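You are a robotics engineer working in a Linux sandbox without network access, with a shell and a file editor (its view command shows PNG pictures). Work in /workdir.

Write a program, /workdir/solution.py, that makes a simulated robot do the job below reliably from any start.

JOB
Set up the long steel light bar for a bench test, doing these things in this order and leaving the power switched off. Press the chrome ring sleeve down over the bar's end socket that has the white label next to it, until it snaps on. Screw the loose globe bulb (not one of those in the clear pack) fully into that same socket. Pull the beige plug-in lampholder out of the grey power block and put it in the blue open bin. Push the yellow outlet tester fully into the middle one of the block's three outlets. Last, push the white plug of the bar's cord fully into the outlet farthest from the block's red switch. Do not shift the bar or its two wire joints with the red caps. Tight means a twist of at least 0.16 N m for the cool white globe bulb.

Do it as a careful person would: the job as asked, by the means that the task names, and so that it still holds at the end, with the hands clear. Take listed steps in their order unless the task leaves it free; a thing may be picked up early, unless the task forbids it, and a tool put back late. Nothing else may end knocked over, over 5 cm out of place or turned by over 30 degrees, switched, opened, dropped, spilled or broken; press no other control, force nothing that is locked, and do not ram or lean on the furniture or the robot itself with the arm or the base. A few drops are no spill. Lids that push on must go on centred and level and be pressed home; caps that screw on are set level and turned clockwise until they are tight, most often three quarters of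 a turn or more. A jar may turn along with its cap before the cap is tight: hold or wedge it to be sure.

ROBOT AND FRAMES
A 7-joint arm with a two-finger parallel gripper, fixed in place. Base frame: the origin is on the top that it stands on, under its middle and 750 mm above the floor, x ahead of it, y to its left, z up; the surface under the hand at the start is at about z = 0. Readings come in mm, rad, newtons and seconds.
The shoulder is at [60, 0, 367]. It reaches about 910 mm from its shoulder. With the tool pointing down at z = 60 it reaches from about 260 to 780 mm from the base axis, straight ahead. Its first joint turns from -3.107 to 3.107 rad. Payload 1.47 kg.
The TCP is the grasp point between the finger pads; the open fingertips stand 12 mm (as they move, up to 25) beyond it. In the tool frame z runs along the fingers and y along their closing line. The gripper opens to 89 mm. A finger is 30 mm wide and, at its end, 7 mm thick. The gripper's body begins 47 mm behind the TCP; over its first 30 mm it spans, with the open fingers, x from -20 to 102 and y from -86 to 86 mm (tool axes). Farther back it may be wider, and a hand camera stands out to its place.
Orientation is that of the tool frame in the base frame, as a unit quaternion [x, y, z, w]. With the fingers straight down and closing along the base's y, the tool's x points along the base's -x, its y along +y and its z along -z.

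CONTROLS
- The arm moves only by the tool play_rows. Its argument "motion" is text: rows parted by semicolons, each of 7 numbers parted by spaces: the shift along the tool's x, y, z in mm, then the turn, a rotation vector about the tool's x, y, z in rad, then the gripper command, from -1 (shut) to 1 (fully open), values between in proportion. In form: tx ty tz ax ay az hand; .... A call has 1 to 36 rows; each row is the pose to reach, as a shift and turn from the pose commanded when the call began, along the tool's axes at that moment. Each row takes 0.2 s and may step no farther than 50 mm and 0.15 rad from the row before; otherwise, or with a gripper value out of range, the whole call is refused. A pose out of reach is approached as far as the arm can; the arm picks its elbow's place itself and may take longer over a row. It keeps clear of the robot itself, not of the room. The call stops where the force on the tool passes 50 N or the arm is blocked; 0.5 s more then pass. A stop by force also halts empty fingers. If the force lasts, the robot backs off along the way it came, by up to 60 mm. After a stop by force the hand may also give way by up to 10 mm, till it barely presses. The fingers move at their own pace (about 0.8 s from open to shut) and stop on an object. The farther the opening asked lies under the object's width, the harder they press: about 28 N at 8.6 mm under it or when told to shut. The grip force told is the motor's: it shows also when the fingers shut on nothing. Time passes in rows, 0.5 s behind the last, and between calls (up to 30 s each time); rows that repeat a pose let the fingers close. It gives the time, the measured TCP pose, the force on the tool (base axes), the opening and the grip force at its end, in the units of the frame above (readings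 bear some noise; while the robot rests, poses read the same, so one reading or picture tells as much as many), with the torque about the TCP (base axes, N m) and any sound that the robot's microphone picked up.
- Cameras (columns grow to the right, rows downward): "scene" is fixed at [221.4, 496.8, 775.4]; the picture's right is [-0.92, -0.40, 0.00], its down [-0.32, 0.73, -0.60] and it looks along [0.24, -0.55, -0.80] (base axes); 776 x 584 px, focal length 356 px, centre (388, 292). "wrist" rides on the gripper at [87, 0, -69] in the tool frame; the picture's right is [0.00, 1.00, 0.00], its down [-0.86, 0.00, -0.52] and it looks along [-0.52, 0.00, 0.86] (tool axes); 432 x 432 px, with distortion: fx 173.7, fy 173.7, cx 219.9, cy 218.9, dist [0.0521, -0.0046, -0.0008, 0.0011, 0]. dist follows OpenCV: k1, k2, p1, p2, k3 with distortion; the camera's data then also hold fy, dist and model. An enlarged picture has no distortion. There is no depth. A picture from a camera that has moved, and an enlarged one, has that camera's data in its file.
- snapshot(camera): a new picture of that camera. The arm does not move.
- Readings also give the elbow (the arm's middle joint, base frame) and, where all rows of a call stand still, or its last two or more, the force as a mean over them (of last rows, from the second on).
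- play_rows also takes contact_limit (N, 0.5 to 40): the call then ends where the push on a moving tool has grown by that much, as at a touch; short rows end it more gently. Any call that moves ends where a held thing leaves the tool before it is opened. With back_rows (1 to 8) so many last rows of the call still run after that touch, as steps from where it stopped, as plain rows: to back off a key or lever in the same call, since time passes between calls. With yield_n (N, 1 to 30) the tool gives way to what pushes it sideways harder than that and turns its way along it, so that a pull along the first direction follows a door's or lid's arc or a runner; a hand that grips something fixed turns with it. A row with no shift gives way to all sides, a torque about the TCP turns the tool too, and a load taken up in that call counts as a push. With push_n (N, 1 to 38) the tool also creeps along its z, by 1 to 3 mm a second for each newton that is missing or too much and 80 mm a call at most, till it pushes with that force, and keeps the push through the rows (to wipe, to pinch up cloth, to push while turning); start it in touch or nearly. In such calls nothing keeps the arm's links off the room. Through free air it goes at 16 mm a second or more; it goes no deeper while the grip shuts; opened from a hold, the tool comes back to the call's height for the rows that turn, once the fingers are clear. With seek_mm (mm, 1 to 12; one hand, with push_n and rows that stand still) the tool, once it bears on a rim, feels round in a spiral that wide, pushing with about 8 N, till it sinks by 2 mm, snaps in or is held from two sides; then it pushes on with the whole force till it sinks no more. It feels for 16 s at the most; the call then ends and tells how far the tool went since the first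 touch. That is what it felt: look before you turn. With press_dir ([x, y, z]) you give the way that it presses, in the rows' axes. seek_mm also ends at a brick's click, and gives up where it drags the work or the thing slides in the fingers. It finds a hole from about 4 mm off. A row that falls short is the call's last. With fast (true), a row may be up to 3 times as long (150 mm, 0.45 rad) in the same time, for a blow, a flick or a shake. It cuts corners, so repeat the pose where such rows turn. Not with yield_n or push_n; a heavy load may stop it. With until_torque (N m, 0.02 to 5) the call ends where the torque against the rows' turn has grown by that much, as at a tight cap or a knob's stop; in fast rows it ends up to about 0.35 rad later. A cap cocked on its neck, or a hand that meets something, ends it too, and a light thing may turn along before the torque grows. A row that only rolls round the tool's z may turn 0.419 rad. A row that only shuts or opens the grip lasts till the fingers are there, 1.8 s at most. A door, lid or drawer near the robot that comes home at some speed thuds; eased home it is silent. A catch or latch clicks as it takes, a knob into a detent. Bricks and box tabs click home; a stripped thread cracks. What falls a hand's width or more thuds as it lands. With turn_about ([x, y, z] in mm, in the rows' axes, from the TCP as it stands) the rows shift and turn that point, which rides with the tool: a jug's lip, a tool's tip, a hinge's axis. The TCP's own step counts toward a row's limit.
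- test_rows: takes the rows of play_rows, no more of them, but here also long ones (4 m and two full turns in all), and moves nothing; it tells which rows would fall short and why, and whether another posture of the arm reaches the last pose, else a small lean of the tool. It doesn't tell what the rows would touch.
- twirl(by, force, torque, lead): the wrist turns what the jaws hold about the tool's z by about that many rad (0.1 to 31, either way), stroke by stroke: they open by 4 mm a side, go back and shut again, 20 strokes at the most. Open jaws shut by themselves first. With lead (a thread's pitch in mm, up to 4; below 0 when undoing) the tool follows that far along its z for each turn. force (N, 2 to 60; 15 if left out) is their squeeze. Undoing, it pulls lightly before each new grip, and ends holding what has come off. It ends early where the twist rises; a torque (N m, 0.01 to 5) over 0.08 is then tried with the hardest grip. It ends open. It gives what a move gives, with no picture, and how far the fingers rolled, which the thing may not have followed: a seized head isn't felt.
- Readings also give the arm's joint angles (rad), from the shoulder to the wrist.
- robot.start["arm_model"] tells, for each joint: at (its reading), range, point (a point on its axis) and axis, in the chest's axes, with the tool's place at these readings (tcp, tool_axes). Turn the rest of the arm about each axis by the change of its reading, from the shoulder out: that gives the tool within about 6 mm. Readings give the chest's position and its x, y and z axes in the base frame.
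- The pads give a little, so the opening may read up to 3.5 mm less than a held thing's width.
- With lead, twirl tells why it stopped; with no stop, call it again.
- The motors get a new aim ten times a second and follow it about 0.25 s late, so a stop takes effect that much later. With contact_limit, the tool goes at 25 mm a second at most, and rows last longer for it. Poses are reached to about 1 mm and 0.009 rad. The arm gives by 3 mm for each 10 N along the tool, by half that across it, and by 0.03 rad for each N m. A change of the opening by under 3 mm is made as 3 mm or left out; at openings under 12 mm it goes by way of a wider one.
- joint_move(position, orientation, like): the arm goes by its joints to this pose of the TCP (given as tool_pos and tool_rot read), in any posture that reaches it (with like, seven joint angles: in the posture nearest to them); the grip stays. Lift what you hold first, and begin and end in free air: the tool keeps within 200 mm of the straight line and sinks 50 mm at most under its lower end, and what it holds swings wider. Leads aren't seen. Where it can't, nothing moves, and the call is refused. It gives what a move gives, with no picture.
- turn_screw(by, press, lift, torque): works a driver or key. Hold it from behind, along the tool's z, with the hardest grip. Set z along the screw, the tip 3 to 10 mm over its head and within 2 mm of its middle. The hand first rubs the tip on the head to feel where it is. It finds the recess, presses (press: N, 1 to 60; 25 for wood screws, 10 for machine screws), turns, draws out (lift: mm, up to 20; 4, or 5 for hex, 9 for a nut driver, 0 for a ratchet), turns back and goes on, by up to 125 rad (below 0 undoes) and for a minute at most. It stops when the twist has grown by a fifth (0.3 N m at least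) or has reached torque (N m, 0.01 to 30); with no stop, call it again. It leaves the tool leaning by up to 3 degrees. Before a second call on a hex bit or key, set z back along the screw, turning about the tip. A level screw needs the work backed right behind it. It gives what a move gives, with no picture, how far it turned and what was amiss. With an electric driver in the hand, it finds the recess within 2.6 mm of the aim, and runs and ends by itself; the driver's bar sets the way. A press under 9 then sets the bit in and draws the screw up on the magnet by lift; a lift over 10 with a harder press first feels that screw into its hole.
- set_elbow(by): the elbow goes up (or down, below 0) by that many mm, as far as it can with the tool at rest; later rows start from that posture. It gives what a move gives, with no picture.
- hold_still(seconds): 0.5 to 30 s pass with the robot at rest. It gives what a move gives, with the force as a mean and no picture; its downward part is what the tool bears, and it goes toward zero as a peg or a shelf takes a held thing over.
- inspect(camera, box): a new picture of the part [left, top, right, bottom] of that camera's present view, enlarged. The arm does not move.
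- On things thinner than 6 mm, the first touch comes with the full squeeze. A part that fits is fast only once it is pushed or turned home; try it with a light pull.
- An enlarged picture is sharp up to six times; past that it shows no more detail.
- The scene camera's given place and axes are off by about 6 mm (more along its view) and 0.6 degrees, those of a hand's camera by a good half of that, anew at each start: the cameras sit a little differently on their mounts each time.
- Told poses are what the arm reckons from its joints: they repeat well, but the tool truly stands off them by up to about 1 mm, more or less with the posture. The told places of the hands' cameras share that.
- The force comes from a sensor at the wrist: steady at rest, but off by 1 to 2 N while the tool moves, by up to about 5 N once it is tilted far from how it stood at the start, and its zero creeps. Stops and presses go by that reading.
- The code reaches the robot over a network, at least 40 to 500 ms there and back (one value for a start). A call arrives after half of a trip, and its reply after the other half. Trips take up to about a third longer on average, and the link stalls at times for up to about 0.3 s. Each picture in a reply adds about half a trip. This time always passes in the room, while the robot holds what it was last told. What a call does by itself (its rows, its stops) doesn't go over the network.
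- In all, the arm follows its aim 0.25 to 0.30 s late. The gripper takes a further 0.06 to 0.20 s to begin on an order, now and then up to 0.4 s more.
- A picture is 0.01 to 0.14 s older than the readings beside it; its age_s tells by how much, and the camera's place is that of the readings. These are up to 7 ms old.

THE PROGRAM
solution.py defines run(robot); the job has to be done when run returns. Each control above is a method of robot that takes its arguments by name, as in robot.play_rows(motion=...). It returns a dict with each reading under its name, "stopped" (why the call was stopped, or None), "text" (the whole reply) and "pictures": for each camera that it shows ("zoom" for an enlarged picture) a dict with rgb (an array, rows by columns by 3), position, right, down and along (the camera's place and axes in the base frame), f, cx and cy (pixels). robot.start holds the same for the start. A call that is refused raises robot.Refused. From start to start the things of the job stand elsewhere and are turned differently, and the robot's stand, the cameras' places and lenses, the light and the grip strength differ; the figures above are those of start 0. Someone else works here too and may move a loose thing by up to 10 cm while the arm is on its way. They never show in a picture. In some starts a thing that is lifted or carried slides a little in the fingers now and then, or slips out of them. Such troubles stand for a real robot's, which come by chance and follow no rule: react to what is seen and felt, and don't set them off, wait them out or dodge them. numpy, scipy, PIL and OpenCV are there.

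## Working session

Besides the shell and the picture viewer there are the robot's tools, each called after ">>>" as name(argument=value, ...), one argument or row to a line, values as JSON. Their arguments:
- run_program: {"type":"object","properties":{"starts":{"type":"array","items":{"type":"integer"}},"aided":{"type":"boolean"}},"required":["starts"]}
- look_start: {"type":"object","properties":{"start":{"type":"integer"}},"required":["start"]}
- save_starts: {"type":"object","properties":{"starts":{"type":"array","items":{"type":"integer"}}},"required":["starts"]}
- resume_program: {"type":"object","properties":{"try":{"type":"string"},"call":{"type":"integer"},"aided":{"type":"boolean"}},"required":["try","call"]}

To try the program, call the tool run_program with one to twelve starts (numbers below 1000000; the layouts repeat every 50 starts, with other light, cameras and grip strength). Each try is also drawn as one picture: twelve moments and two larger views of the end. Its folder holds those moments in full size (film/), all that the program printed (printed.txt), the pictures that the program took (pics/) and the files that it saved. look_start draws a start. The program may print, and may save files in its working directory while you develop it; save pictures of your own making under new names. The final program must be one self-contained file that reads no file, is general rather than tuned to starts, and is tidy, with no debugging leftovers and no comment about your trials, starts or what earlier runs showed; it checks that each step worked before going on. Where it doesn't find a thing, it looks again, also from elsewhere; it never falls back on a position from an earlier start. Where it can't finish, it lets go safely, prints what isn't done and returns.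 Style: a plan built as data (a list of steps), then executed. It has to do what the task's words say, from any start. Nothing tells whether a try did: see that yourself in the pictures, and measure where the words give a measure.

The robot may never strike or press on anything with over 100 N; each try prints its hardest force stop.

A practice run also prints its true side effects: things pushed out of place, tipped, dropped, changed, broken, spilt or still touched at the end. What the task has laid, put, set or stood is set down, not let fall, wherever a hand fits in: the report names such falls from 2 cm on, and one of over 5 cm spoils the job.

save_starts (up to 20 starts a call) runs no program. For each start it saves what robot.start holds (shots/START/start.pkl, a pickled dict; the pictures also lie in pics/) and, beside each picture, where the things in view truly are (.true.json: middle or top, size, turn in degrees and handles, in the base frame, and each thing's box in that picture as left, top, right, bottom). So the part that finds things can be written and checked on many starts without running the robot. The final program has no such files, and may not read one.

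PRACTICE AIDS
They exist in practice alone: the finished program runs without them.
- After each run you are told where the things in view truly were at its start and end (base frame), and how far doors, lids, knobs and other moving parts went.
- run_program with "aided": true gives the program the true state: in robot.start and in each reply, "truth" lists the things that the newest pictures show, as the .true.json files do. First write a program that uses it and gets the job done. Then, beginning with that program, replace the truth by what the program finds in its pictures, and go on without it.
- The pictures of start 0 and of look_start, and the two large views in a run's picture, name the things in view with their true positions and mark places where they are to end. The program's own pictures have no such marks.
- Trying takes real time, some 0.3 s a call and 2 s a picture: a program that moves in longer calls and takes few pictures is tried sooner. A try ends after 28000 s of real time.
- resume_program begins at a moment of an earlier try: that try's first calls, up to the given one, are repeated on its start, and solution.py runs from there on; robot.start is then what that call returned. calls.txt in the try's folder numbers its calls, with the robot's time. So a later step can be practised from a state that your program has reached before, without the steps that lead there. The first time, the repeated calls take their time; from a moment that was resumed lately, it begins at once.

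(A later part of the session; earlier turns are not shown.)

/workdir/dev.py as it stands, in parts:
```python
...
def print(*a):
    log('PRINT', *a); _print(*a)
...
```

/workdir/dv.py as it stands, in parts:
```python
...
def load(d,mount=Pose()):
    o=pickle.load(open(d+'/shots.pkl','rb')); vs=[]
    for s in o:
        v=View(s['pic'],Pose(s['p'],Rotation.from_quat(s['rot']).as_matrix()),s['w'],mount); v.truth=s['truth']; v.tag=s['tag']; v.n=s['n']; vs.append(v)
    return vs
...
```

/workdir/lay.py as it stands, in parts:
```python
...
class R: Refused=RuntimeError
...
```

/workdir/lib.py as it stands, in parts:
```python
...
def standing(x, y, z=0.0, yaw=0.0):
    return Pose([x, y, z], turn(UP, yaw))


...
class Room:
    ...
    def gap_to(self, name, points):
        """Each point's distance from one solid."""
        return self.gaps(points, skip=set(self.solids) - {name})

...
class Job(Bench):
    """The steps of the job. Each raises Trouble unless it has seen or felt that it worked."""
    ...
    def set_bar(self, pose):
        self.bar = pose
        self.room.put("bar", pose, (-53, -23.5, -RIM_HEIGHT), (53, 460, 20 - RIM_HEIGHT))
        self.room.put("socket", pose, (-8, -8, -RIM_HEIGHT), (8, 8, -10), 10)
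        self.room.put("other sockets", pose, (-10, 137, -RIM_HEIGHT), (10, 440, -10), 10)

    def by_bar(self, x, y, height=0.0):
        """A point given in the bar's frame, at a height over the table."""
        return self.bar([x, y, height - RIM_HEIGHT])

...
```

>>> run_program(
  starts=[859,874,909,858,861,853,866,886,888,870],
)

```text
start 859: the program ran to its end; ended at 816 s after 568 calls; force stops 0; side effects: none; picture: runs/110_start859/film.png
truly, at the start (base frame, mm): fourth lampholder middle [229.0, 253.0, 17.0], turned to 0.0 degrees (shut -2.0, open 2.0); plug-in lampholder middle [190.0, -245.0, 53.0], turned -90.0 degrees; parts bin top [410.0, -342.0, 4.0], turned -166.0 degrees; outlet tester middle [278.0, -41.0, 14.0], turned -107.0 degrees; middle bench outlet middle [190.0, -195.0, 31.0], turned -90.0 degrees; extension cord plug middle [21.0, 370.0, 8.0], turned -91.0 degrees; left bench outlet middle [190.0, -145.0, 31.0], turned -90.0 degrees; packed mirror middle [573.0, 407.0, 280.0], turned -90.0 degrees; chrome socket sleeve middle [398.0, 327.0, 11.0], turned -90.0 degrees; mounting crossbar middle [325.0, 259.0, 1.0], turned -111.0 degrees; desk lamp shade middle [332.0, 606.0, 403.0], turned to -0.0 degrees (shut 0.0, open 30.0); cool white globe bulb middle [390.0, 100.0, 50.0], turned -90.0 degrees; black lead middle [201.0, 412.0, 34.0]; third lampholder middle [214.0, 397.0, 17.0], turned to 0.0 degrees (shut -2.0, open 2.0); white lead middle [194.0, 416.0, 30.0]; vanity light bar middle [207.0, 469.0, 10.0], turned -84.0 degrees
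truly, at the end (base frame, mm): fourth lampholder middle [231.0, 254.0, 17.0], turned to -0.2 degrees (shut -2.0, open 2.0); plug-in lampholder middle [412.0, -345.0, 33.0], turned -16.0 degrees; parts bin top [410.0, -342.0, 4.0], turned -166.0 degrees; outlet tester middle [186.0, -195.0, 59.0], turned -90.0 degrees; middle bench outlet middle [190.0, -195.0, 31.0], turned -90.0 degrees; extension cord plug middle [191.0, -145.0, 50.0], turned -89.0 degrees; left bench outlet middle [190.0, -145.0, 31.0], turned -90.0 degrees; battery cap middle [275.0, -127.0, 10.0], turned 99.0 degrees; parts dish middle [540.0, -155.0, 21.0], turned -90.0 degrees; voltage pen middle [285.0, -200.0, 9.0], turned 99.0 degrees; cool white globe bulb middle [231.0, 254.0, 66.0], turned -82.0 degrees; mounting crossbar middle [325.0, 259.0, 1.0], turned -111.0 degrees; chrome socket sleeve middle [231.0, 254.0, 33.0], turned -90.0 degrees; test button middle [200.0, -284.0, 42.0], slid to -0.0 (shut 0.0, open 3.0); reset button middle [180.0, -284.0, 42.0], slid to -0.0 (shut 0.0, open 3.0); packed mirror middle [573.0, 407.0, 280.0], turned -90.0 degrees
truly, parts that move: fourth lampholder turns from -2 (shut) to 2 (open) degrees: 0 at the start, -0.2 to 0 on the way, -0.2 at the end; desk lamp shade turns from 0 (shut) to 30 (open) degrees: -0 at the start, -0 to -0 on the way, -0 at the end; third lampholder turns from -2 (shut) to 2 (open) degrees: 0 at the start, 0 to 0 on the way, 0 at the end; test button slides from 0 (shut) to 3 (open) mm: -0 at the start, -0 to -0 on the way, -0 at the end; power block switch turns from -12 (shut) to 12 (open) degrees: -12 at the start, -12 to -12 on the way, -12 at the end; dimmer knob turns from -135 (shut) to 135 (open) degrees: 135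 at the start, 135 to 135 on the way, 135 at the end; reset button slides from 0 (shut) to 3 (open) mm: -0 at the start, -0 to -0 on the way, -0 at the end; voltage pen button slides from 0 (shut) to 2 (open) mm: -0 at the start, -0 to -0 on the way, -0 at the end
The job is done.

start 874: the program ran to its end; ended at 919 s after 576 calls; force stops 1, the hardest at 50 N; side effects: none; picture: runs/110_start874/film.png
truly, at the start (base frame, mm): fourth lampholder middle [229.0, 253.0, 17.0], turned to 0.0 degrees (shut -2.0, open 2.0); plug-in lampholder middle [190.0, -245.0, 53.0], turned -90.0 degrees; parts bin top [402.0, -373.0, 4.0], turned 177.0 degrees; outlet tester middle [278.0, -41.0, 14.0], turned -107.0 degrees; middle bench outlet middle [190.0, -195.0, 31.0], turned -90.0 degrees; extension cord plug middle [21.0, 370.0, 8.0], turned -91.0 degrees; left bench outlet middle [190.0, -145.0, 31.0], turned -90.0 degrees; cool white globe bulb middle [390.0, 100.0, 50.0], turned -90.0 degrees; parts dish middle [540.0, -155.0, 21.0], turned -90.0 degrees; battery cap middle [275.0, -127.0, 10.0], turned 99.0 degrees; voltage pen button middle [288.0, -214.0, 20.0], slid to -0.0 (shut 0.0, open 2.0); voltage pen middle [285.0, -200.0, 9.0], turned 99.0 degrees
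truly, at the end (base frame, mm): fourth lampholder middle [232.0, 254.0, 17.0], turned to -0.2 degrees (shut -2.0, open 2.0); plug-in lampholder middle [404.0, -377.0, 33.0], turned -33.0 degrees; parts bin top [402.0, -373.0, 4.0], turned 177.0 degrees; outlet tester middle [186.0, -195.0, 59.0], turned -90.0 degrees; middle bench outlet middle [190.0, -195.0, 31.0], turned -90.0 degrees; extension cord plug middle [190.0, -145.0, 49.0], turned -90.0 degrees; left bench outlet middle [190.0, -145.0, 31.0], turned -90.0 degrees; battery cap middle [275.0, -127.0, 10.0], turned 99.0 degrees; parts dish middle [540.0, -155.0, 21.0], turned -90.0 degrees; voltage pen middle [285.0, -200.0, 9.0], turned 99.0 degrees; cool white globe bulb middle [232.0, 254.0, 66.0], turned -82.0 degrees; mounting crossbar middle [325.0, 259.0, 1.0], turned -111.0 degrees; chrome socket sleeve middle [232.0, 254.0, 33.0], turned -90.0 degrees; test button middle [200.0, -284.0, 42.0], slid to -0.0 (shut 0.0, open 3.0); reset button middle [180.0, -284.0, 42.0], slid to -0.0 (shut 0.0, open 3.0)
truly, parts that move: fourth lampholder turns from -2 (shut) to 2 (open) degrees: 0 at the start, -0.2 to 0 on the way, -0.2 at the end; voltage pen button slides from 0 (shut) to 2 (open) mm: -0 at the start, -0 to -0 on the way, -0 at the end; power block switch turns from -12 (shut) to 12 (open) degrees: -12 at the start, -12 to -12 on the way, -12 at the end; dimmer knob turns from -135 (shut) to 135 (open) degrees: 135 at the start, 135 to 135 on the way, 135 at the end; test button slides from 0 (shut) to 3 (open) mm: -0 at the start, -0 to -0 on the way, -0 at the end; reset button slides from 0 (shut) to 3 (open) mm: -0 at the start, -0 to -0 on the way, -0 at the end; third lampholder turns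 from -2 (shut) to 2 (open) degrees: 0 at the start, 0 to 0 on the way, 0 at the end; desk lamp shade turns from 0 (shut) to 30 (open) degrees: -0 at the start, -0 to -0 on the way, -0 at the end
Looking again: the tester is no longer where it was.
The job is done.

start 909: the program ran to its end; ended at 1008 s after 583 calls; force stops 1, the hardest at 50 N; side effects: none; picture: runs/110_start909/film.png
truly, at the start (base frame, mm): fourth lampholder middle [229.0, 253.0, 17.0], turned to 0.0 degrees (shut -2.0, open 2.0); plug-in lampholder middle [190.0, -245.0, 53.0], turned -90.0 degrees; parts bin top [410.0, -342.0, 4.0], turned -166.0 degrees; outlet tester middle [278.0, -41.0, 14.0], turned -107.0 degrees; middle bench outlet middle [190.0, -195.0, 31.0], turned -90.0 degrees; extension cord plug middle [21.0, 370.0, 8.0], turned -91.0 degrees; left bench outlet middle [190.0, -145.0, 31.0], turned -90.0 degrees; test button middle [200.0, -284.0, 42.0], slid to -0.0 (shut 0.0, open 3.0); reset button middle [180.0, -284.0, 42.0], slid to -0.0 (shut 0.0, open 3.0); voltage pen middle [285.0, -200.0, 9.0], turned 99.0 degrees; power block switch middle [190.0, -342.0, 44.0], turned to -12.0 degrees (shut -12.0, open 12.0); parts bin middle [410.0, -342.0, 38.0], turned -166.0 degrees; battery cap middle [275.0, -127.0, 10.0], turned 99.0 degrees; dimmer knob middle [190.0, -413.0, 47.0], turned to 135.0 degrees (shut -135.0, open 135.0); cross screwdriver middle [295.0, -425.0, 15.0], turned -84.0 degrees; parts dish middle [540.0, -155.0, 21.0], turned -90.0 degrees
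truly, at the end (base frame, mm): fourth lampholder middle [230.0, 252.0, 17.0], turned to -0.2 degrees (shut -2.0, open 2.0); plug-in lampholder middle [410.0, -336.0, 33.0], turned -13.0 degrees; parts bin top [410.0, -342.0, 4.0], turned -166.0 degrees; outlet tester middle [187.0, -195.0, 59.0], turned -90.0 degrees; middle bench outlet middle [190.0, -195.0, 31.0], turned -90.0 degrees; extension cord plug middle [190.0, -145.0, 49.0], turned -92.0 degrees; left bench outlet middle [190.0, -145.0, 31.0], turned -90.0 degrees; battery cap middle [275.0, -127.0, 10.0], turned 99.0 degrees; parts dish middle [540.0, -155.0, 21.0], turned -90.0 degrees; voltage pen middle [285.0, -200.0, 9.0], turned 99.0 degrees; cool white globe bulb middle [230.0, 252.0, 66.0], turned -83.0 degrees; mounting crossbar middle [325.0, 259.0, 1.0], turned -111.0 degrees; chrome socket sleeve middle [230.0, 252.0, 33.0], turned -90.0 degrees; test button middle [200.0, -284.0, 42.0], slid to -0.0 (shut 0.0, open 3.0); reset button middle [180.0, -284.0, 42.0], slid to -0.0 (shut 0.0, open 3.0)
truly, parts that move: fourth lampholder turns from -2 (shut) to 2 (open) degrees: 0 at the start, -0.2 to 0 on the way, -0.2 at the end; test button slides from 0 (shut) to 3 (open) mm: -0 at the start, -0 to -0 on the way, -0 at the end; reset button slides from 0 (shut) to 3 (open) mm: -0 at the start, -0 to -0 on the way, -0 at the end; power block switch turns from -12 (shut) to 12 (open) degrees: -12 at the start, -12 to -12 on the way, -12 at the end; dimmer knob turns from -135 (shut) to 135 (open) degrees: 135 at the start, 135 to 135 on the way, 135 at the end; third lampholder turns from -2 (shut) to 2 (open) degrees: 0 at the start, 0 to 0 on the way, 0 at the end; desk lamp shade turns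 from 0 (shut) to 30 (open) degrees: -0 at the start, -0 to -0 on the way, -0 at the end; voltage pen button slides from 0 (shut) to 2 (open) mm: -0 at the start, -0 to -0 on the way, -0 at the end
The job is done.

start 858: the program ran to its end; ended at 1003 s after 560 calls; force stops 0; side effects: none; picture: runs/110_start858/film.png
truly, at the start (base frame, mm): fourth lampholder middle [279.0, 253.0, 17.0], turned to 0.0 degrees (shut -2.0, open 2.0); plug-in lampholder middle [240.0, -245.0, 53.0], turned -90.0 degrees; parts bin top [449.0, -215.0, 4.0], turned 179.0 degrees; outlet tester middle [328.0, -41.0, 14.0], turned -107.0 degrees; middle bench outlet middle [240.0, -195.0, 31.0], turned -90.0 degrees; extension cord plug middle [71.0, 370.0, 8.0], turned -91.0 degrees; left bench outlet middle [240.0, -145.0, 31.0], turned -90.0 degrees; packed mirror middle [623.0, 407.0, 280.0], turned -90.0 degrees; cool white globe bulb middle [440.0, 100.0, 50.0], turned -90.0 degrees; chrome socket sleeve middle [448.0, 327.0, 11.0], turned -90.0 degrees; mounting crossbar middle [375.0, 259.0, 1.0], turned -111.0 degrees; black lead middle [251.0, 412.0, 34.0]; third lampholder middle [264.0, 397.0, 17.0], turned to 0.0 degrees (shut -2.0, open 2.0); white lead middle [244.0, 416.0, 30.0]; split cord end middle [188.0, 338.0, 2.0], turned -90.0 degrees; extension cord middle [169.0, 302.0, 5.0]
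truly, at the end (base frame, mm): plug-in lampholder middle [451.0, -216.0, 33.0], turned -31.0 degrees; parts bin top [449.0, -215.0, 4.0], turned 179.0 degrees; outlet tester middle [236.0, -195.0, 59.0], turned -90.0 degrees; middle bench outlet middle [240.0, -195.0, 31.0], turned -90.0 degrees; extension cord plug middle [239.0, -145.0, 49.0], turned -92.0 degrees; left bench outlet middle [240.0, -145.0, 31.0], turned -90.0 degrees; battery cap middle [325.0, -127.0, 10.0], turned 99.0 degrees; voltage pen middle [335.0, -200.0, 9.0], turned 99.0 degrees; parts bin middle [449.0, -215.0, 38.0], turned 179.0 degrees; insulation offcut middle [580.0, -140.0, 16.0], turned 108.0 degrees; cool white globe bulb middle [281.0, 255.0, 66.0], turned -83.0 degrees; insulation offcut middle [606.0, -138.0, 16.0], turned 108.0 degrees; parts dish middle [590.0, -155.0, 21.0], turned -90.0 degrees; chrome socket sleeve middle [281.0, 255.0, 33.0], turned -88.0 degrees; insulation offcut middle [602.0, -165.0, 16.0], turned 108.0 degrees; mounting crossbar middle [375.0, 259.0, 1.0], turned -111.0 degrees
truly, parts that move: fourth lampholder turns from -2 (shut) to 2 (open) degrees: 0 at the start, -0.2 to 0 on the way, -0.2 at the end; third lampholder turns from -2 (shut) to 2 (open) degrees: 0 at the start, 0 to 0 on the way, 0 at the end; test button slides from 0 (shut) to 3 (open) mm: -0 at the start, -0 to -0 on the way, -0 at the end; power block switch turns from -12 (shut) to 12 (open) degrees: -12 at the start, -12 to -12 on the way, -12 at the end; dimmer knob turns from -135 (shut) to 135 (open) degrees: 135 at the start, 135 to 135 on the way, 135 at the end; reset button slides from 0 (shut) to 3 (open) mm: -0 at the start, -0 to -0 on the way, -0 at the end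; voltage pen button slides from 0 (shut) to 2 (open) mm: -0 at the start, -0 to -0 on the way, -0 at the end; second lampholder turns from -2 (shut) to 2 (open) degrees: -0 at the start, -0 to -0 on the way, -0 at the end
The job is done.

start 861: the program ran to its end; ended at 829 s after 542 calls; force stops 0; side effects: none; picture: runs/110_start861/film.png
truly, at the start (base frame, mm): fourth lampholder middle [279.0, 253.0, 17.0], turned to 0.0 degrees (shut -2.0, open 2.0); plug-in lampholder middle [240.0, -245.0, 53.0], turned -90.0 degrees; parts bin top [445.0, -287.0, 4.0], turned -3.0 degrees; outlet tester middle [328.0, -41.0, 14.0], turned -107.0 degrees; middle bench outlet middle [240.0, -195.0, 31.0], turned -90.0 degrees; extension cord plug middle [71.0, 370.0, 8.0], turned -91.0 degrees; left bench outlet middle [240.0, -145.0, 31.0], turned -90.0 degrees; cool white globe bulb middle [440.0, 100.0, 50.0], turned -90.0 degrees; battery cap middle [325.0, -127.0, 10.0], turned 99.0 degrees; voltage pen button middle [338.0, -214.0, 20.0], slid to -0.0 (shut 0.0, open 2.0); voltage pen middle [335.0, -200.0, 9.0], turned 99.0 degrees; parts dish middle [590.0, -155.0, 21.0], turned -90.0 degrees; parts bin middle [445.0, -287.0, 38.0], turned -3.0 degrees; mounting crossbar middle [375.0, 259.0, 1.0], turned -111.0 degrees; test button middle [250.0, -284.0, 42.0], slid to -0.0 (shut 0.0, open 3.0)
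truly, at the end (base frame, mm): fourth lampholder middle [279.0, 254.0, 17.0], turned to -0.2 degrees (shut -2.0, open 2.0); plug-in lampholder middle [447.0, -284.0, 33.0], turned -33.0 degrees; parts bin top [445.0, -287.0, 4.0], turned -3.0 degrees; outlet tester middle [236.0, -195.0, 59.0], turned -90.0 degrees; middle bench outlet middle [240.0, -195.0, 31.0], turned -90.0 degrees; extension cord plug middle [240.0, -145.0, 49.0], turned -93.0 degrees; left bench outlet middle [240.0, -145.0, 31.0], turned -90.0 degrees; battery cap middle [325.0, -127.0, 10.0], turned 99.0 degrees; voltage pen middle [335.0, -200.0, 9.0], turned 99.0 degrees; insulation offcut middle [580.0, -140.0, 16.0], turned 108.0 degrees; cool white globe bulb middle [279.0, 254.0, 66.0], turned -81.0 degrees; insulation offcut middle [606.0, -138.0, 16.0], turned 108.0 degrees; parts dish middle [590.0, -155.0, 21.0], turned -90.0 degrees; chrome socket sleeve middle [279.0, 254.0, 33.0], turned -90.0 degrees; insulation offcut middle [602.0, -165.0, 16.0], turned 108.0 degrees; mounting crossbar middle [375.0, 259.0, 1.0], turned -111.0 degrees
truly, parts that move: fourth lampholder turns from -2 (shut) to 2 (open) degrees: 0 at the start, -0.2 to 0 on the way, -0.2 at the end; voltage pen button slides from 0 (shut) to 2 (open) mm: -0 at the start, -0 to -0 on the way, -0 at the end; test button slides from 0 (shut) to 3 (open) mm: -0 at the start, -0 to -0 on the way, -0 at the end; power block switch turns from -12 (shut) to 12 (open) degrees: -12 at the start, -12 to -12 on the way, -12 at the end; dimmer knob turns from -135 (shut) to 135 (open) degrees: 135 at the start, 135 to 135 on the way, 135 at the end; reset button slides from 0 (shut) to 3 (open) mm: -0 at the start, -0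 to -0 on the way, -0 at the end; third lampholder turns from -2 (shut) to 2 (open) degrees: 0 at the start, 0 to 0 on the way, 0 at the end; second lampholder turns from -2 (shut) to 2 (open) degrees: -0 at the start, -0 to -0 on the way, -0 at the end
The job is done.

start 853: the program ran to its end; ended at 1013 s after 616 calls; force stops 2, the hardest at 50 N; side effects: none; picture: runs/110_start853/film.png
truly, at the start (base frame, mm): fourth lampholder middle [279.0, 203.0, 17.0], turned to 0.0 degrees (shut -2.0, open 2.0); plug-in lampholder middle [240.0, -295.0, 53.0], turned -90.0 degrees; parts bin top [472.0, -422.0, 4.0], turned 176.0 degrees; outlet tester middle [328.0, -91.0, 14.0], turned -107.0 degrees; middle bench outlet middle [240.0, -245.0, 31.0], turned -90.0 degrees; extension cord plug middle [71.0, 320.0, 8.0], turned -91.0 degrees; left bench outlet middle [240.0, -195.0, 31.0], turned -90.0 degrees; cool white globe bulb middle [440.0, 50.0, 50.0], turned -90.0 degrees; parts dish middle [590.0, -205.0, 21.0], turned -90.0 degrees; battery cap middle [324.0, -177.0, 10.0], turned 99.0 degrees; packed mirror middle [623.0, 357.0, 280.0], turned -90.0 degrees; mounting crossbar middle [375.0, 209.0, 1.0], turned -111.0 degrees; voltage pen middle [335.0, -250.0, 9.0], turned 99.0 degrees; voltage pen button middle [338.0, -264.0, 20.0], slid to -0.0 (shut 0.0, open 2.0); chrome socket sleeve middle [448.0, 277.0, 11.0], turned -90.0 degrees
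truly, at the end (base frame, mm): fourth lampholder middle [281.0, 209.0, 17.0], turned to 0.1 degrees (shut -2.0, open 2.0); plug-in lampholder middle [474.0, -425.0, 33.0], turned -34.0 degrees; parts bin top [472.0, -422.0, 4.0], turned 176.0 degrees; outlet tester middle [236.0, -245.0, 59.0], turned -90.0 degrees; middle bench outlet middle [240.0, -245.0, 31.0], turned -90.0 degrees; extension cord plug middle [240.0, -195.0, 49.0], turned -90.0 degrees; left bench outlet middle [240.0, -195.0, 31.0], turned -90.0 degrees; cool white globe bulb middle [281.0, 209.0, 66.0], turned -81.0 degrees; battery cap middle [324.0, -177.0, 10.0], turned 99.0 degrees; chrome socket sleeve middle [281.0, 209.0, 33.0], turned -87.0 degrees; mounting crossbar middle [375.0, 209.0, 1.0], turned -111.0 degrees; voltage pen middle [335.0, -250.0, 9.0], turned 99.0 degrees; insulation offcut middle [606.0, -188.0, 16.0], turned 108.0 degrees; parts dish middle [590.0, -205.0, 21.0], turned -90.0 degrees; insulation offcut middle [602.0, -215.0, 16.0], turned 108.0 degrees; extension cord middle [179.0, 211.0, 15.0]
truly, parts that move: fourth lampholder turns from -2 (shut) to 2 (open) degrees: 0 at the start, 0 to 0.3 on the way, 0.1 at the end; voltage pen button slides from 0 (shut) to 2 (open) mm: -0 at the start, -0 to -0 on the way, -0 at the end; third lampholder turns from -2 (shut) to 2 (open) degrees: 0 at the start, 0 to 0 on the way, 0 at the end; power block switch turns from -12 (shut) to 12 (open) degrees: -12 at the start, -12 to -12 on the way, -12 at the end; dimmer knob turns from -135 (shut) to 135 (open) degrees: 135 at the start, 135 to 135 on the way, 135 at the end; test button slides from 0 (shut) to 3 (open) mm: -0 at the start, -0 to -0 on the way, -0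 at the end; reset button slides from 0 (shut) to 3 (open) mm: -0 at the start, -0 to -0 on the way, -0 at the end; desk lamp shade turns from 0 (shut) to 30 (open) degrees: -0 at the start, -0 to -0 on the way, -0 at the end
Looking again: the tester is no longer where it was.
The job is done.

start 866: the program ran to its end; ended at 825 s after 559 calls; force stops 0; side effects: none; picture: runs/110_start866/film.png
truly, at the start (base frame, mm): fourth lampholder middle [229.0, 203.0, 17.0], turned to 0.0 degrees (shut -2.0, open 2.0); plug-in lampholder middle [190.0, -295.0, 53.0], turned -90.0 degrees; parts bin top [422.0, -457.0, 4.0], turned -179.0 degrees; outlet tester middle [278.0, -91.0, 14.0], turned -107.0 degrees; middle bench outlet middle [190.0, -245.0, 31.0], turned -90.0 degrees; extension cord plug middle [21.0, 320.0, 8.0], turned -91.0 degrees; left bench outlet middle [190.0, -195.0, 31.0], turned -90.0 degrees; cool white globe bulb middle [390.0, 50.0, 50.0], turned -90.0 degrees; parts dish middle [540.0, -205.0, 21.0], turned -90.0 degrees; battery cap middle [274.0, -177.0, 10.0], turned 99.0 degrees; voltage pen button middle [288.0, -264.0, 20.0], slid to -0.0 (shut 0.0, open 2.0); voltage pen middle [285.0, -250.0, 9.0], turned 99.0 degrees; mounting crossbar middle [325.0, 209.0, 1.0], turned -111.0 degrees; chrome socket sleeve middle [398.0, 277.0, 11.0], turned -90.0 degrees; packed mirror middle [573.0, 357.0, 280.0], turned -90.0 degrees
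truly, at the end (base frame, mm): plug-in lampholder middle [422.0, -460.0, 33.0], turned -29.0 degrees; parts bin top [422.0, -457.0, 4.0], turned -179.0 degrees; outlet tester middle [187.0, -245.0, 59.0], turned -90.0 degrees; middle bench outlet middle [190.0, -245.0, 31.0], turned -90.0 degrees; extension cord plug middle [189.0, -195.0, 49.0], turned -91.0 degrees; left bench outlet middle [190.0, -195.0, 31.0], turned -90.0 degrees; cool white globe bulb middle [229.0, 205.0, 66.0], turned -79.0 degrees; battery cap middle [274.0, -177.0, 10.0], turned 99.0 degrees; mounting crossbar middle [325.0, 209.0, 1.0], turned -111.0 degrees; chrome socket sleeve middle [229.0, 205.0, 33.0], turned -90.0 degrees; parts dish middle [540.0, -205.0, 21.0], turned -90.0 degrees; voltage pen middle [285.0, -250.0, 9.0], turned 99.0 degrees; packed mirror middle [573.0, 357.0, 280.0], turned -90.0 degrees
truly, parts that move: fourth lampholder turns from -2 (shut) to 2 (open) degrees: 0 at the start, -0.1 to 0 on the way, -0.1 at the end; voltage pen button slides from 0 (shut) to 2 (open) mm: -0 at the start, -0 to -0 on the way, -0 at the end; power block switch turns from -12 (shut) to 12 (open) degrees: -12 at the start, -12 to -12 on the way, -12 at the end; dimmer knob turns from -135 (shut) to 135 (open) degrees: 135 at the start, 135 to 135 on the way, 135 at the end; test button slides from 0 (shut) to 3 (open) mm: -0 at the start, -0 to -0 on the way, -0 at the end; reset button slides from 0 (shut) to 3 (open) mm: -0 at the start, -0 to -0 on the way, -0 at the end; third lampholder turns from -2 (shut) to 2 (open) degrees: 0 at the start, 0 to 0 on the way, 0 at the end; desk lamp shade turns from 0 (shut) to 30 (open) degrees: -0 at the start, -0 to -0 on the way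, -0 at the end
Looking again: the tester is no longer where it was.
The job is done.

start 886: the program ran to its end; ended at 863 s after 555 calls; force stops 0; side effects: none; picture: runs/110_start886/film.png
truly, at the start (base frame, mm): fourth lampholder middle [279.0, 603.0, 17.0], turned to 0.0 degrees (shut -2.0, open 2.0); plug-in lampholder middle [240.0, 105.0, 53.0], turned -90.0 degrees; parts bin top [431.0, 142.0, 4.0], turned -2.0 degrees; outlet tester middle [329.0, 309.0, 14.0], turned -107.0 degrees; middle bench outlet middle [240.0, 155.0, 31.0], turned -90.0 degrees; extension cord plug middle [71.0, 720.0, 8.0], turned -91.0 degrees; left bench outlet middle [240.0, 205.0, 31.0], turned -90.0 degrees; extension cord middle [169.0, 652.0, 5.0]; neutral cord tail middle [181.0, 735.0, 3.0]; cool white globe bulb middle [440.0, 450.0, 50.0], turned -90.0 degrees
truly, at the end (base frame, mm): plug-in lampholder middle [418.0, 153.0, 21.0], turned -123.0 degrees; parts bin top [431.0, 142.0, 4.0], turned -2.0 degrees; outlet tester middle [236.0, 155.0, 59.0], turned -90.0 degrees; middle bench outlet middle [240.0, 155.0, 31.0], turned -90.0 degrees; extension cord plug middle [239.0, 205.0, 49.0], turned -90.0 degrees; left bench outlet middle [240.0, 205.0, 31.0], turned -90.0 degrees; power block switch middle [240.0, 8.0, 44.0], turned to -12.0 degrees (shut -12.0, open 12.0); cross screwdriver middle [345.0, -75.0, 15.0], turned -84.0 degrees; test button middle [250.0, 66.0, 42.0], slid to -0.0 (shut 0.0, open 3.0); dimmer knob middle [240.0, -63.0, 47.0], turned to 135.0 degrees (shut -135.0, open 135.0); reset button middle [230.0, 66.0, 42.0], slid to -0.0 (shut 0.0, open 3.0); parts bin middle [431.0, 142.0, 38.0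], turned -2.0 degrees; voltage pen middle [335.0, 150.0, 9.0], turned 99.0 degrees; cardboard bulb tray middle [605.0, -65.0, 14.0], turned -90.0 degrees; insulating tape middle [250.0, -172.0, 10.0], turned -90.0 degrees; battery cap middle [325.0, 223.0, 10.0], turned 99.0 degrees
truly, parts that move: fourth lampholder turns from -2 (shut) to 2 (open) degrees: 0 at the start, -0.4 to 0 on the way, -0.4 at the end; third lampholder turns from -2 (shut) to 2 (open) degrees: 0 at the start, 0 to 0 on the way, 0 at the end; reset button slides from 0 (shut) to 3 (open) mm: -0 at the start, -0 to -0 on the way, -0 at the end; power block switch turns from -12 (shut) to 12 (open) degrees: -12 at the start, -12 to -12 on the way, -12 at the end; dimmer knob turns from -135 (shut) to 135 (open) degrees: 135 at the start, 135 to 135 on the way, 135 at the end; test button slides from 0 (shut) to 3 (open) mm: -0 at the start, -0 to -0 on the way, -0 at the end; voltage pen button slides from 0 (shut) to 2 (open) mm: -0 at the start, -0 to -0 on the way, -0 at the end
The job is done.

start 888: the program ran to its end; ended at 1155 s after 660 calls; force stops 0; side effects: none; picture: runs/110_start888/film.png
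truly, at the start (base frame, mm): fourth lampholder middle [229.0, 153.0, 17.0], turned to 0.0 degrees (shut -2.0, open 2.0); plug-in lampholder middle [190.0, -345.0, 53.0], turned -90.0 degrees; parts bin top [396.0, -335.0, 4.0], turned 1.0 degrees; outlet tester middle [278.0, -141.0, 14.0], turned -107.0 degrees; middle bench outlet middle [190.0, -295.0, 31.0], turned -90.0 degrees; extension cord plug middle [21.0, 270.0, 8.0], turned -91.0 degrees; left bench outlet middle [190.0, -245.0, 31.0], turned -90.0 degrees; parts bin middle [396.0, -335.0, 38.0], turned 1.0 degrees; voltage pen button middle [288.0, -314.0, 20.0], slid to -0.0 (shut 0.0, open 2.0); test button middle [200.0, -384.0, 42.0], slid to -0.0 (shut 0.0, open 3.0); power block switch middle [190.0, -442.0, 44.0], turned to -12.0 degrees (shut -12.0, open 12.0); reset button middle [180.0, -384.0, 42.0], slid to -0.0 (shut 0.0, open 3.0); voltage pen middle [285.0, -300.0, 9.0], turned 99.0 degrees; cross screwdriver middle [295.0, -525.0, 15.0], turned -84.0 degrees; dimmer knob middle [190.0, -513.0, 47.0], turned to 135.0 degrees (shut -135.0, open 135.0); battery cap middle [274.0, -227.0, 10.0], turned 99.0 degrees
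truly, at the end (base frame, mm): fourth lampholder middle [228.0, 153.0, 17.0], turned to 1.3 degrees (shut -2.0, open 2.0); plug-in lampholder middle [399.0, -333.0, 33.0], turned -30.0 degrees; parts bin top [396.0, -335.0, 4.0], turned 1.0 degrees; outlet tester middle [186.0, -295.0, 59.0], turned -90.0 degrees; middle bench outlet middle [190.0, -295.0, 31.0], turned -90.0 degrees; extension cord plug middle [190.0, -245.0, 49.0], turned -92.0 degrees; left bench outlet middle [190.0, -245.0, 31.0], turned -90.0 degrees; cool white globe bulb middle [228.0, 153.0, 66.0], turned -68.0 degrees; mounting crossbar middle [325.0, 159.0, 1.0], turned -111.0 degrees; chrome socket sleeve middle [228.0, 153.0, 33.0], turned -39.0 degrees; packed mirror middle [573.0, 307.0, 280.0], turned -90.0 degrees; battery cap middle [274.0, -227.0, 10.0], turned 99.0 degrees; insulation offcut middle [556.0, -238.0, 16.0], turned 108.0 degrees; parts dish middle [540.0, -255.0, 21.0], turned -90.0 degrees; insulation offcut middle [522.0, -270.0, 16.0], turned 108.0 degrees; insulation offcut middle [552.0, -265.0, 16.0], turned 108.0 degrees
truly, parts that move: fourth lampholder turns from -2 (shut) to 2 (open) degrees: 0 at the start, 0 to 1.5 on the way, 1.3 at the end; voltage pen button slides from 0 (shut) to 2 (open) mm: -0 at the start, -0 to -0 on the way, -0 at the end; test button slides from 0 (shut) to 3 (open) mm: -0 at the start, -0 to -0 on the way, -0 at the end; power block switch turns from -12 (shut) to 12 (open) degrees: -12 at the start, -12 to -12 on the way, -12 at the end; reset button slides from 0 (shut) to 3 (open) mm: -0 at the start, -0 to -0 on the way, -0 at the end; dimmer knob turns from -135 (shut) to 135 (open) degrees: 135 at the start, 135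 to 135 on the way, 135 at the end; third lampholder turns from -2 (shut) to 2 (open) degrees: 0 at the start, 0 to 0 on the way, 0 at the end; desk lamp shade turns from 0 (shut) to 30 (open) degrees: -0 at the start, -0 to -0 on the way, -0 at the end
While trying to press the sleeve onto the labelled socket: the sleeve did not snap on.
While trying to press the sleeve onto the labelled socket: the sleeve did not snap on.
The job is done.

start 870: the program ran to its end; ended at 962 s after 580 calls; force stops 0; side effects: none; picture: runs/110_start870/film.png
truly, at the start (base frame, mm): fourth lampholder middle [279.0, 203.0, 17.0], turned to 0.0 degrees (shut -2.0, open 2.0); plug-in lampholder middle [240.0, -295.0, 53.0], turned -90.0 degrees; outlet tester middle [328.0, -91.0, 14.0], turned -107.0 degrees; middle bench outlet middle [240.0, -245.0, 31.0], turned -90.0 degrees; extension cord plug middle [71.0, 320.0, 8.0], turned -91.0 degrees; left bench outlet middle [240.0, -195.0, 31.0], turned -90.0 degrees; cool white globe bulb middle [440.0, 50.0, 50.0], turned -90.0 degrees; packed mirror middle [623.0, 357.0, 280.0], turned -90.0 degrees; mounting crossbar middle [375.0, 209.0, 1.0], turned -111.0 degrees; chrome socket sleeve middle [448.0, 277.0, 11.0], turned -90.0 degrees; third lampholder middle [264.0, 347.0, 17.0], turned to 0.0 degrees (shut -2.0, open 2.0); black lead middle [251.0, 362.0, 34.0]; white lead middle [244.0, 366.0, 30.0]; extension cord middle [169.0, 252.0, 5.0]; battery cap middle [324.0, -177.0, 10.0], turned 99.0 degrees; live cord tail middle [197.0, 351.0, 3.0]
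truly, at the end (base frame, mm): outlet tester middle [236.0, -245.0, 59.0], turned -90.0 degrees; middle bench outlet middle [240.0, -245.0, 31.0], turned -90.0 degrees; extension cord plug middle [239.0, -195.0, 49.0], turned -91.0 degrees; left bench outlet middle [240.0, -195.0, 31.0], turned -90.0 degrees; cool white globe bulb middle [281.0, 206.0, 66.0], turned -85.0 degrees; battery cap middle [324.0, -177.0, 10.0], turned 99.0 degrees; chrome socket sleeve middle [281.0, 206.0, 33.0], turned -90.0 degrees; mounting crossbar middle [375.0, 209.0, 1.0], turned -111.0 degrees; voltage pen middle [335.0, -250.0, 9.0], turned 99.0 degrees; insulation offcut middle [606.0, -188.0, 16.0], turned 108.0 degrees; parts dish middle [590.0, -205.0, 21.0], turned -90.0 degrees; insulation offcut middle [602.0, -215.0, 16.0], turned 108.0 degrees; extension cord middle [185.0, 215.0, 15.0]; packed mirror middle [623.0, 357.0, 280.0], turned -90.0 degrees
truly, parts that move: fourth lampholder turns from -2 (shut) to 2 (open) degrees: 0 at the start, -0.2 to 0 on the way, -0.2 at the end; third lampholder turns from -2 (shut) to 2 (open) degrees: 0 at the start, 0 to 0 on the way, 0 at the end; test button slides from 0 (shut) to 3 (open) mm: -0 at the start, -0 to -0 on the way, -0 at the end; power block switch turns from -12 (shut) to 12 (open) degrees: -12 at the start, -12 to -12 on the way, -12 at the end; dimmer knob turns from -135 (shut) to 135 (open) degrees: 135 at the start, 135 to 135 on the way, 135 at the end; reset button slides from 0 (shut) to 3 (open) mm: -0 at the start, -0 to -0 on the way, -0 at the end; voltage pen button slides from 0 (shut) to 2 (open) mm: -0 at the start, -0 to -0 on the way, -0 at the end; second lampholder turns from -2 (shut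) to 2 (open) degrees: -0 at the start, -0 to -0 on the way, -0 at the end
The job is done.
```

```bash
cd /workdir && cp -r src src_v9 && cp solution.py solution_v9.py && python t70.py 110 && cp v/s.png v/caps110.png; python t73.py 110 | sed -E 's/\[[^]]*\] //g' | cut -c1-200; ls runs/110_start870/film runs/110_start886/film | head -40; cmp solution.py runs/110_start870/solution.py && echo same_as_run
```

```text
110_start853 6 cap shifts [4. 4.]
110_start858 5 cap shifts [5. 4.]
110_start859 6 cap shifts [6. 4.]
110_start861 4 cap shifts [9. 4.]
110_start866 3 cap shifts [7. 7.]
110_start870 6 cap shifts [4. 1.]
110_start874 5 cap shifts [8. 4.]
110_start886 5 cap shifts [7. 4.]
110_start888 3 cap shifts [ 3. 18.]
110_start909 6 cap shifts [5. 2.]
110_start853 C L229/-/- L320/-/- L363/222/- L251/220/- L320/300/- L394/377/358 C
110_start858 C L232/-/- L321/-/- L362/245/- L263/236/- L359/341/322 L369/376/- C
110_start859 C L229/-/- L325/-/- L365/255/- L269/243/- L336/318/298 L355/367/- C
110_start861 C L224/196/- L327/-/- L368/269/206 L259/239/214 L356/344/328 L350/365/- C
110_start866 C L226/-/- L328/-/- L361/233/- L262/231/- L301/282/- L359/343/322 L360/368/- C
110_start870 C L232/202/- L324/-/- L367/232/- L256/228/- L332/309/- L421/391/343 C
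110_start874 C L223/192/- L321/-/- L362/253/- L264/238/- L333/315/296 L357/369/- C
110_start886 C L230/-/- L304/-/- L349/228/- L227/-/- L318/291/- L360/370/371 C
110_start888 C L239/196/- L322/-/- L359/-/- L270/199/- L310/278/- L353/333/314 C
110_start909 C L227/191/- L320/-/- L361/249/- L265/237/- L331/307/- L408/381/352 C
runs/110_start870/film:
00_0s.png
01_37s.png
02_81s.png
03_106s.png
04_147s.png
05_216s.png
06_306s.png
07_435s.png
08_598s.png
09_701s.png
10_824s.png
11_962s.png

runs/110_start886/film:
00_0s.png
01_35s.png
02_64s.png
03_101s.png
04_128s.png
05_193s.png
06_249s.png
07_371s.png
08_476s.png
09_650s.png
10_759s.png
11_863s.png
same_as_run
```

View /workdir/v/caps110.png

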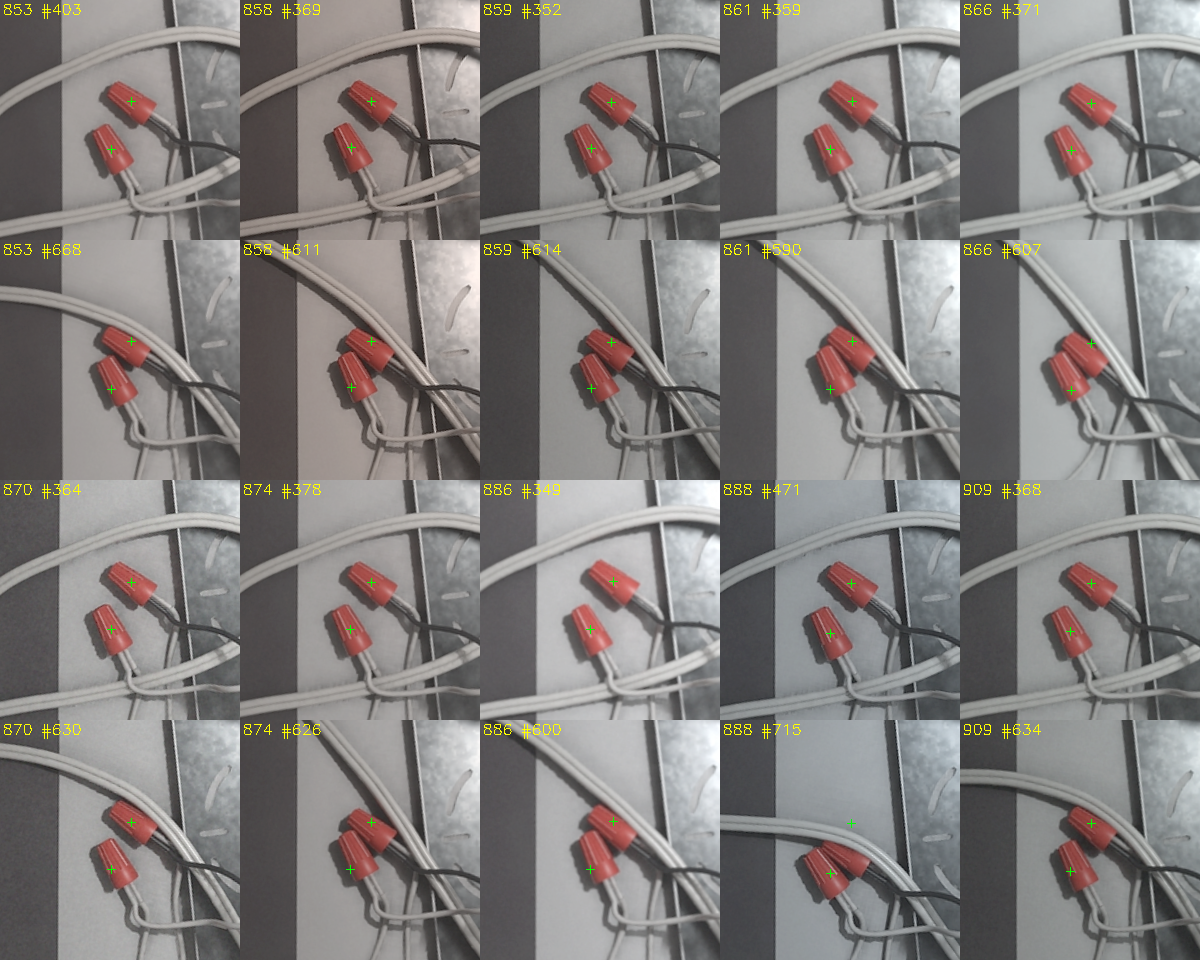

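View /workdir/runs/110_start870/film.png

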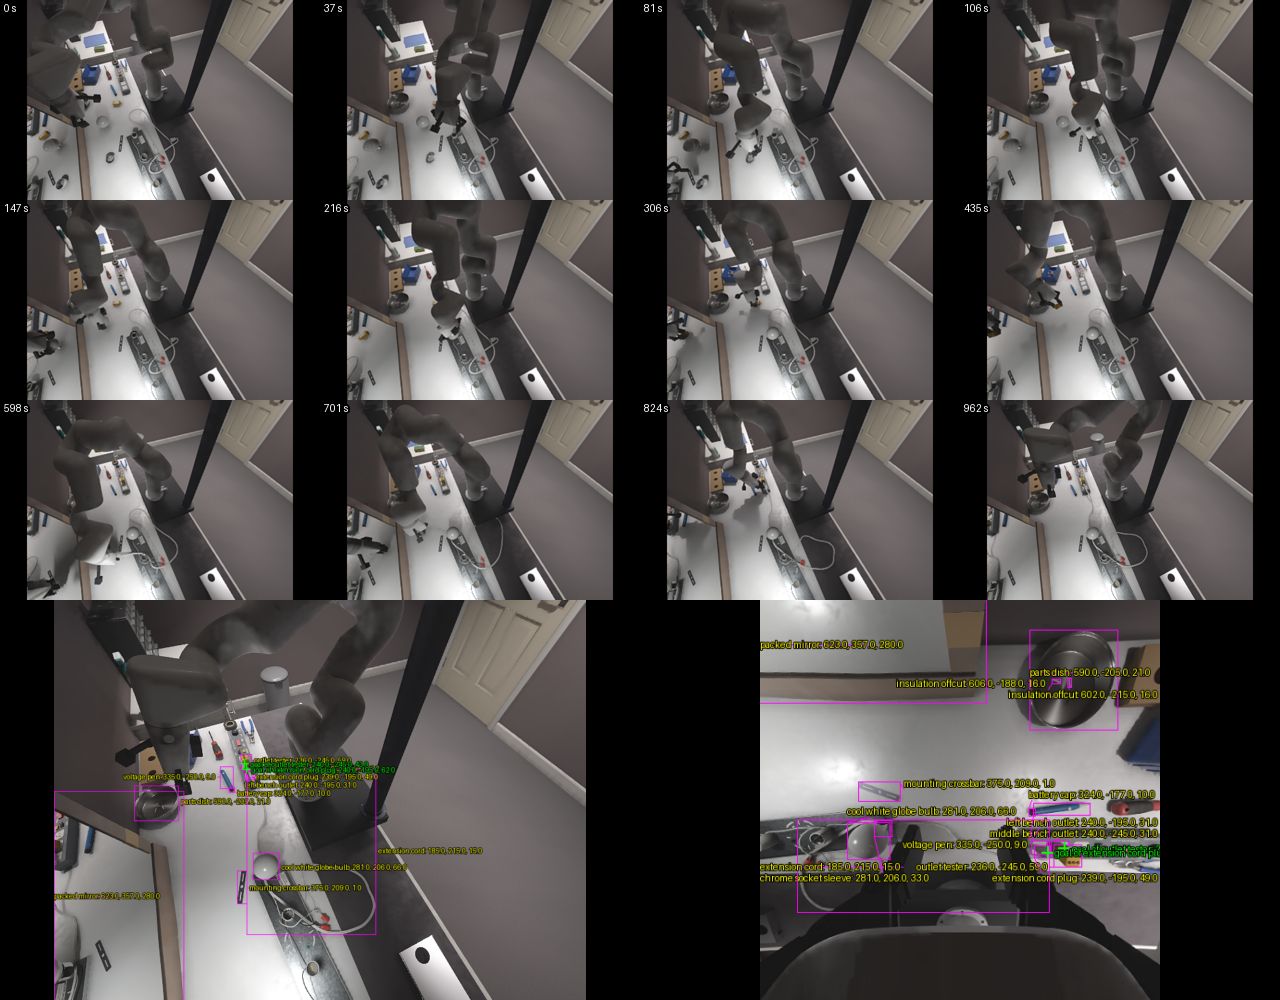

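View /workdir/runs/110_start886/film.png

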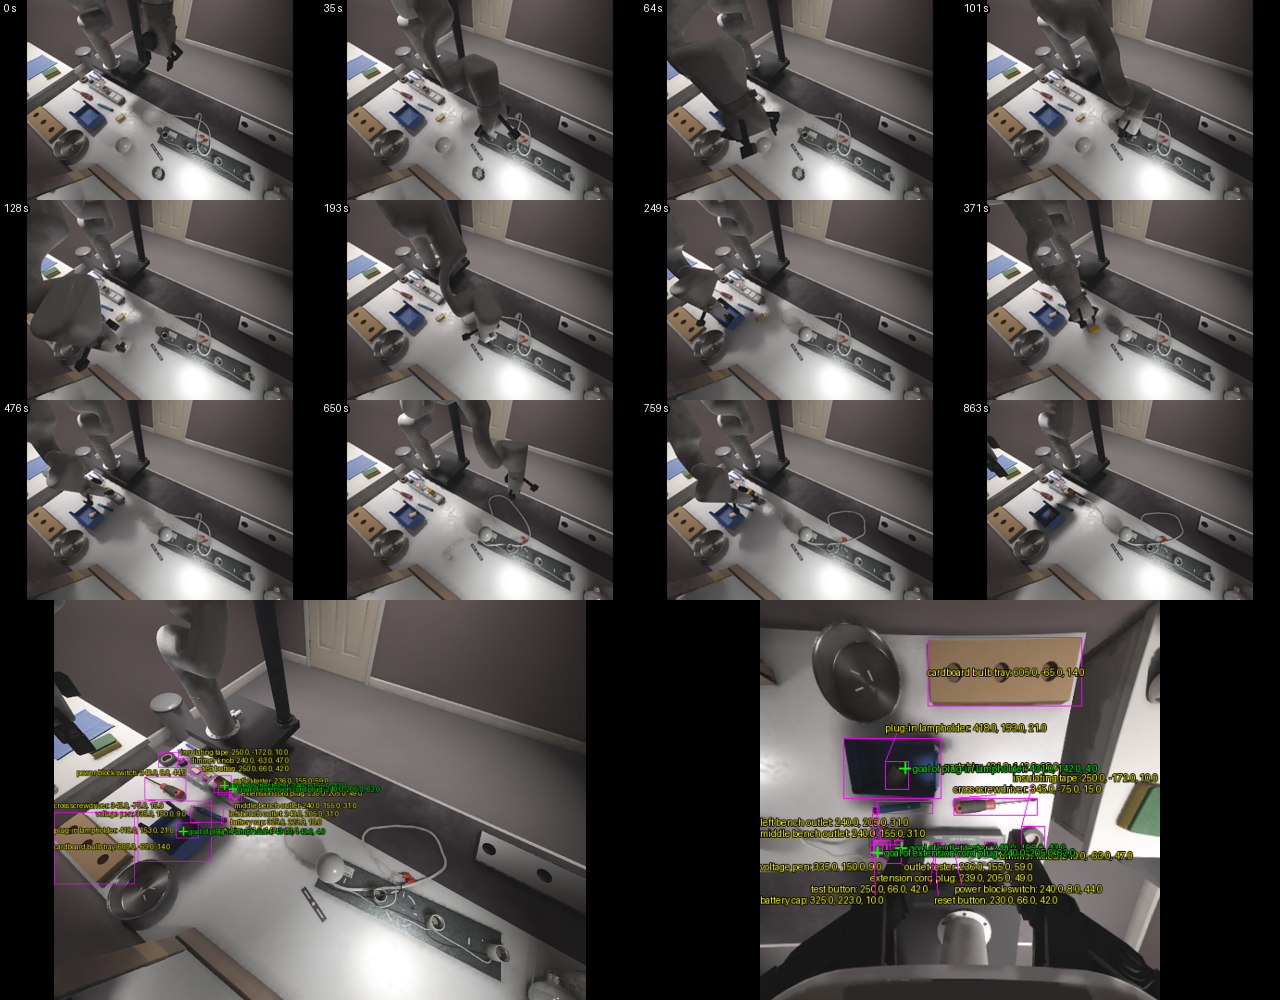

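```bash
cd /workdir && python t73.py 110_start888 106_start738 106_start743 109_start809 109_start824 | cut -c1-330; grep -n '"stand"' src/*.py | cut -c1-170; python - <<'E'
from lay import *
j=Job.__new__(Job)
r=R(); r.start=pickle.load(open('shots/0/start.pkl','rb')); j=Job(r)
for o in (-50,-50),(0,-50),(-50,0),(0,0):
    j.set_bar(standing(279+o[0],203+o[1],41.5,6))
    print(o,[[int(j.room.gap_to('stand',j.by_bar(x,y))) for y in (65,90,115,140)] for x in (-200,-310)])
E
python - <<'E'
import cv2,glob,numpy as np
T=[cv2.resize(cv2.imread(f)[90:270,130:370],None,fx=1.7,fy=1.7,interpolation=cv2.INTER_CUBIC) for f in sorted(glob.glob('/workdir/runs/110_start870/film/*.png'))[5:11]]
cv2.imwrite('/workdir/v/s.png',(255*(np.vstack([np.hstack(T[:3]),np.hstack(T[3:])])/255.)**0.7).astype(np.uint8))
E
```

```text
106_start738 C L234/-/- [- - 164 178 189 195 197] L315/-/- [- - 150 153 157 163 169] L353/-/- L266/196/- [- - 245 239 228 216 -] L303/283/- [- - 320 324 324 318 305] L344/328/309 [- - 273 312 329 334 333] L416/385/338 C
106_start743 C L237/194/- [- - 172 186 197 204 206] L317/-/- [- - 157 159 164 170 176] L356/-/- L271/191/- [- - 238 232 223 213 203] L309/267/- [- - 303 304 300 289 273] L335/307/- [- - 315 327 330 327 318] L374/351/331 C
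109_start809 C L233/195/- [- 166 180 193 202 206 201] L326/-/- [250 236 221 209 199 191 186] L368/258/- L271/245/- [- - 322 314 300 280 259] L336/326/308 [- - 209 294 323 333 335] L359/373/306 [- - - - - - 176] L358/372/351 C
109_start824 C L226/192/- [- 166 180 193 202 206 201] L333/-/- [256 241 225 212 201 193 187] L376/269/206 L269/245/- [- 329 326 319 306 286 265] L338/322/303 [- 168 208 277 313 325 328] L358/371/- [- - - - 206 226 237] L355/370/- C
110_start888 C L239/196/- [- - 169 182 193 200 201] L322/-/- [- - 153 156 160 166 172] L359/-/- L270/199/- [- - 249 242 231 218 206] L310/278/- [- - 303 306 304 295 281] L353/333/314 [- - 265 311 330 337 336] C
src/2_arm.py:142:        self.room.put("stand", Pose(), (-145, -218, 0), (135, 218, 100))
src/5_bench.py:118:        return -330 < x < 320 and -420 < y < 720 and self.room.gap_to("stand", point) > 0
src/6_job.py:473:            lack = 82 - self.room.gap_to("stand", top)
src/6_job.py:489:            beside_stand = self.room.gap_to("stand", tool(hand_points(31))).min()
src/6_job.py:545:        return [pose for pose in found if pose and self.room.gap_to("stand", pose.p) > 25]
(-50, -50) [[0, 3, 28, 53], [0, 0, 16, 41]]
(0, -50) [[0, 3, 28, 53], [0, 0, 16, 41]]
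(-50, 0) [[28, 53, 78, 103], [17, 42, 66, 91]]
(0, 0) [[28, 53, 78, 103], [17, 42, 66, 91]]
```

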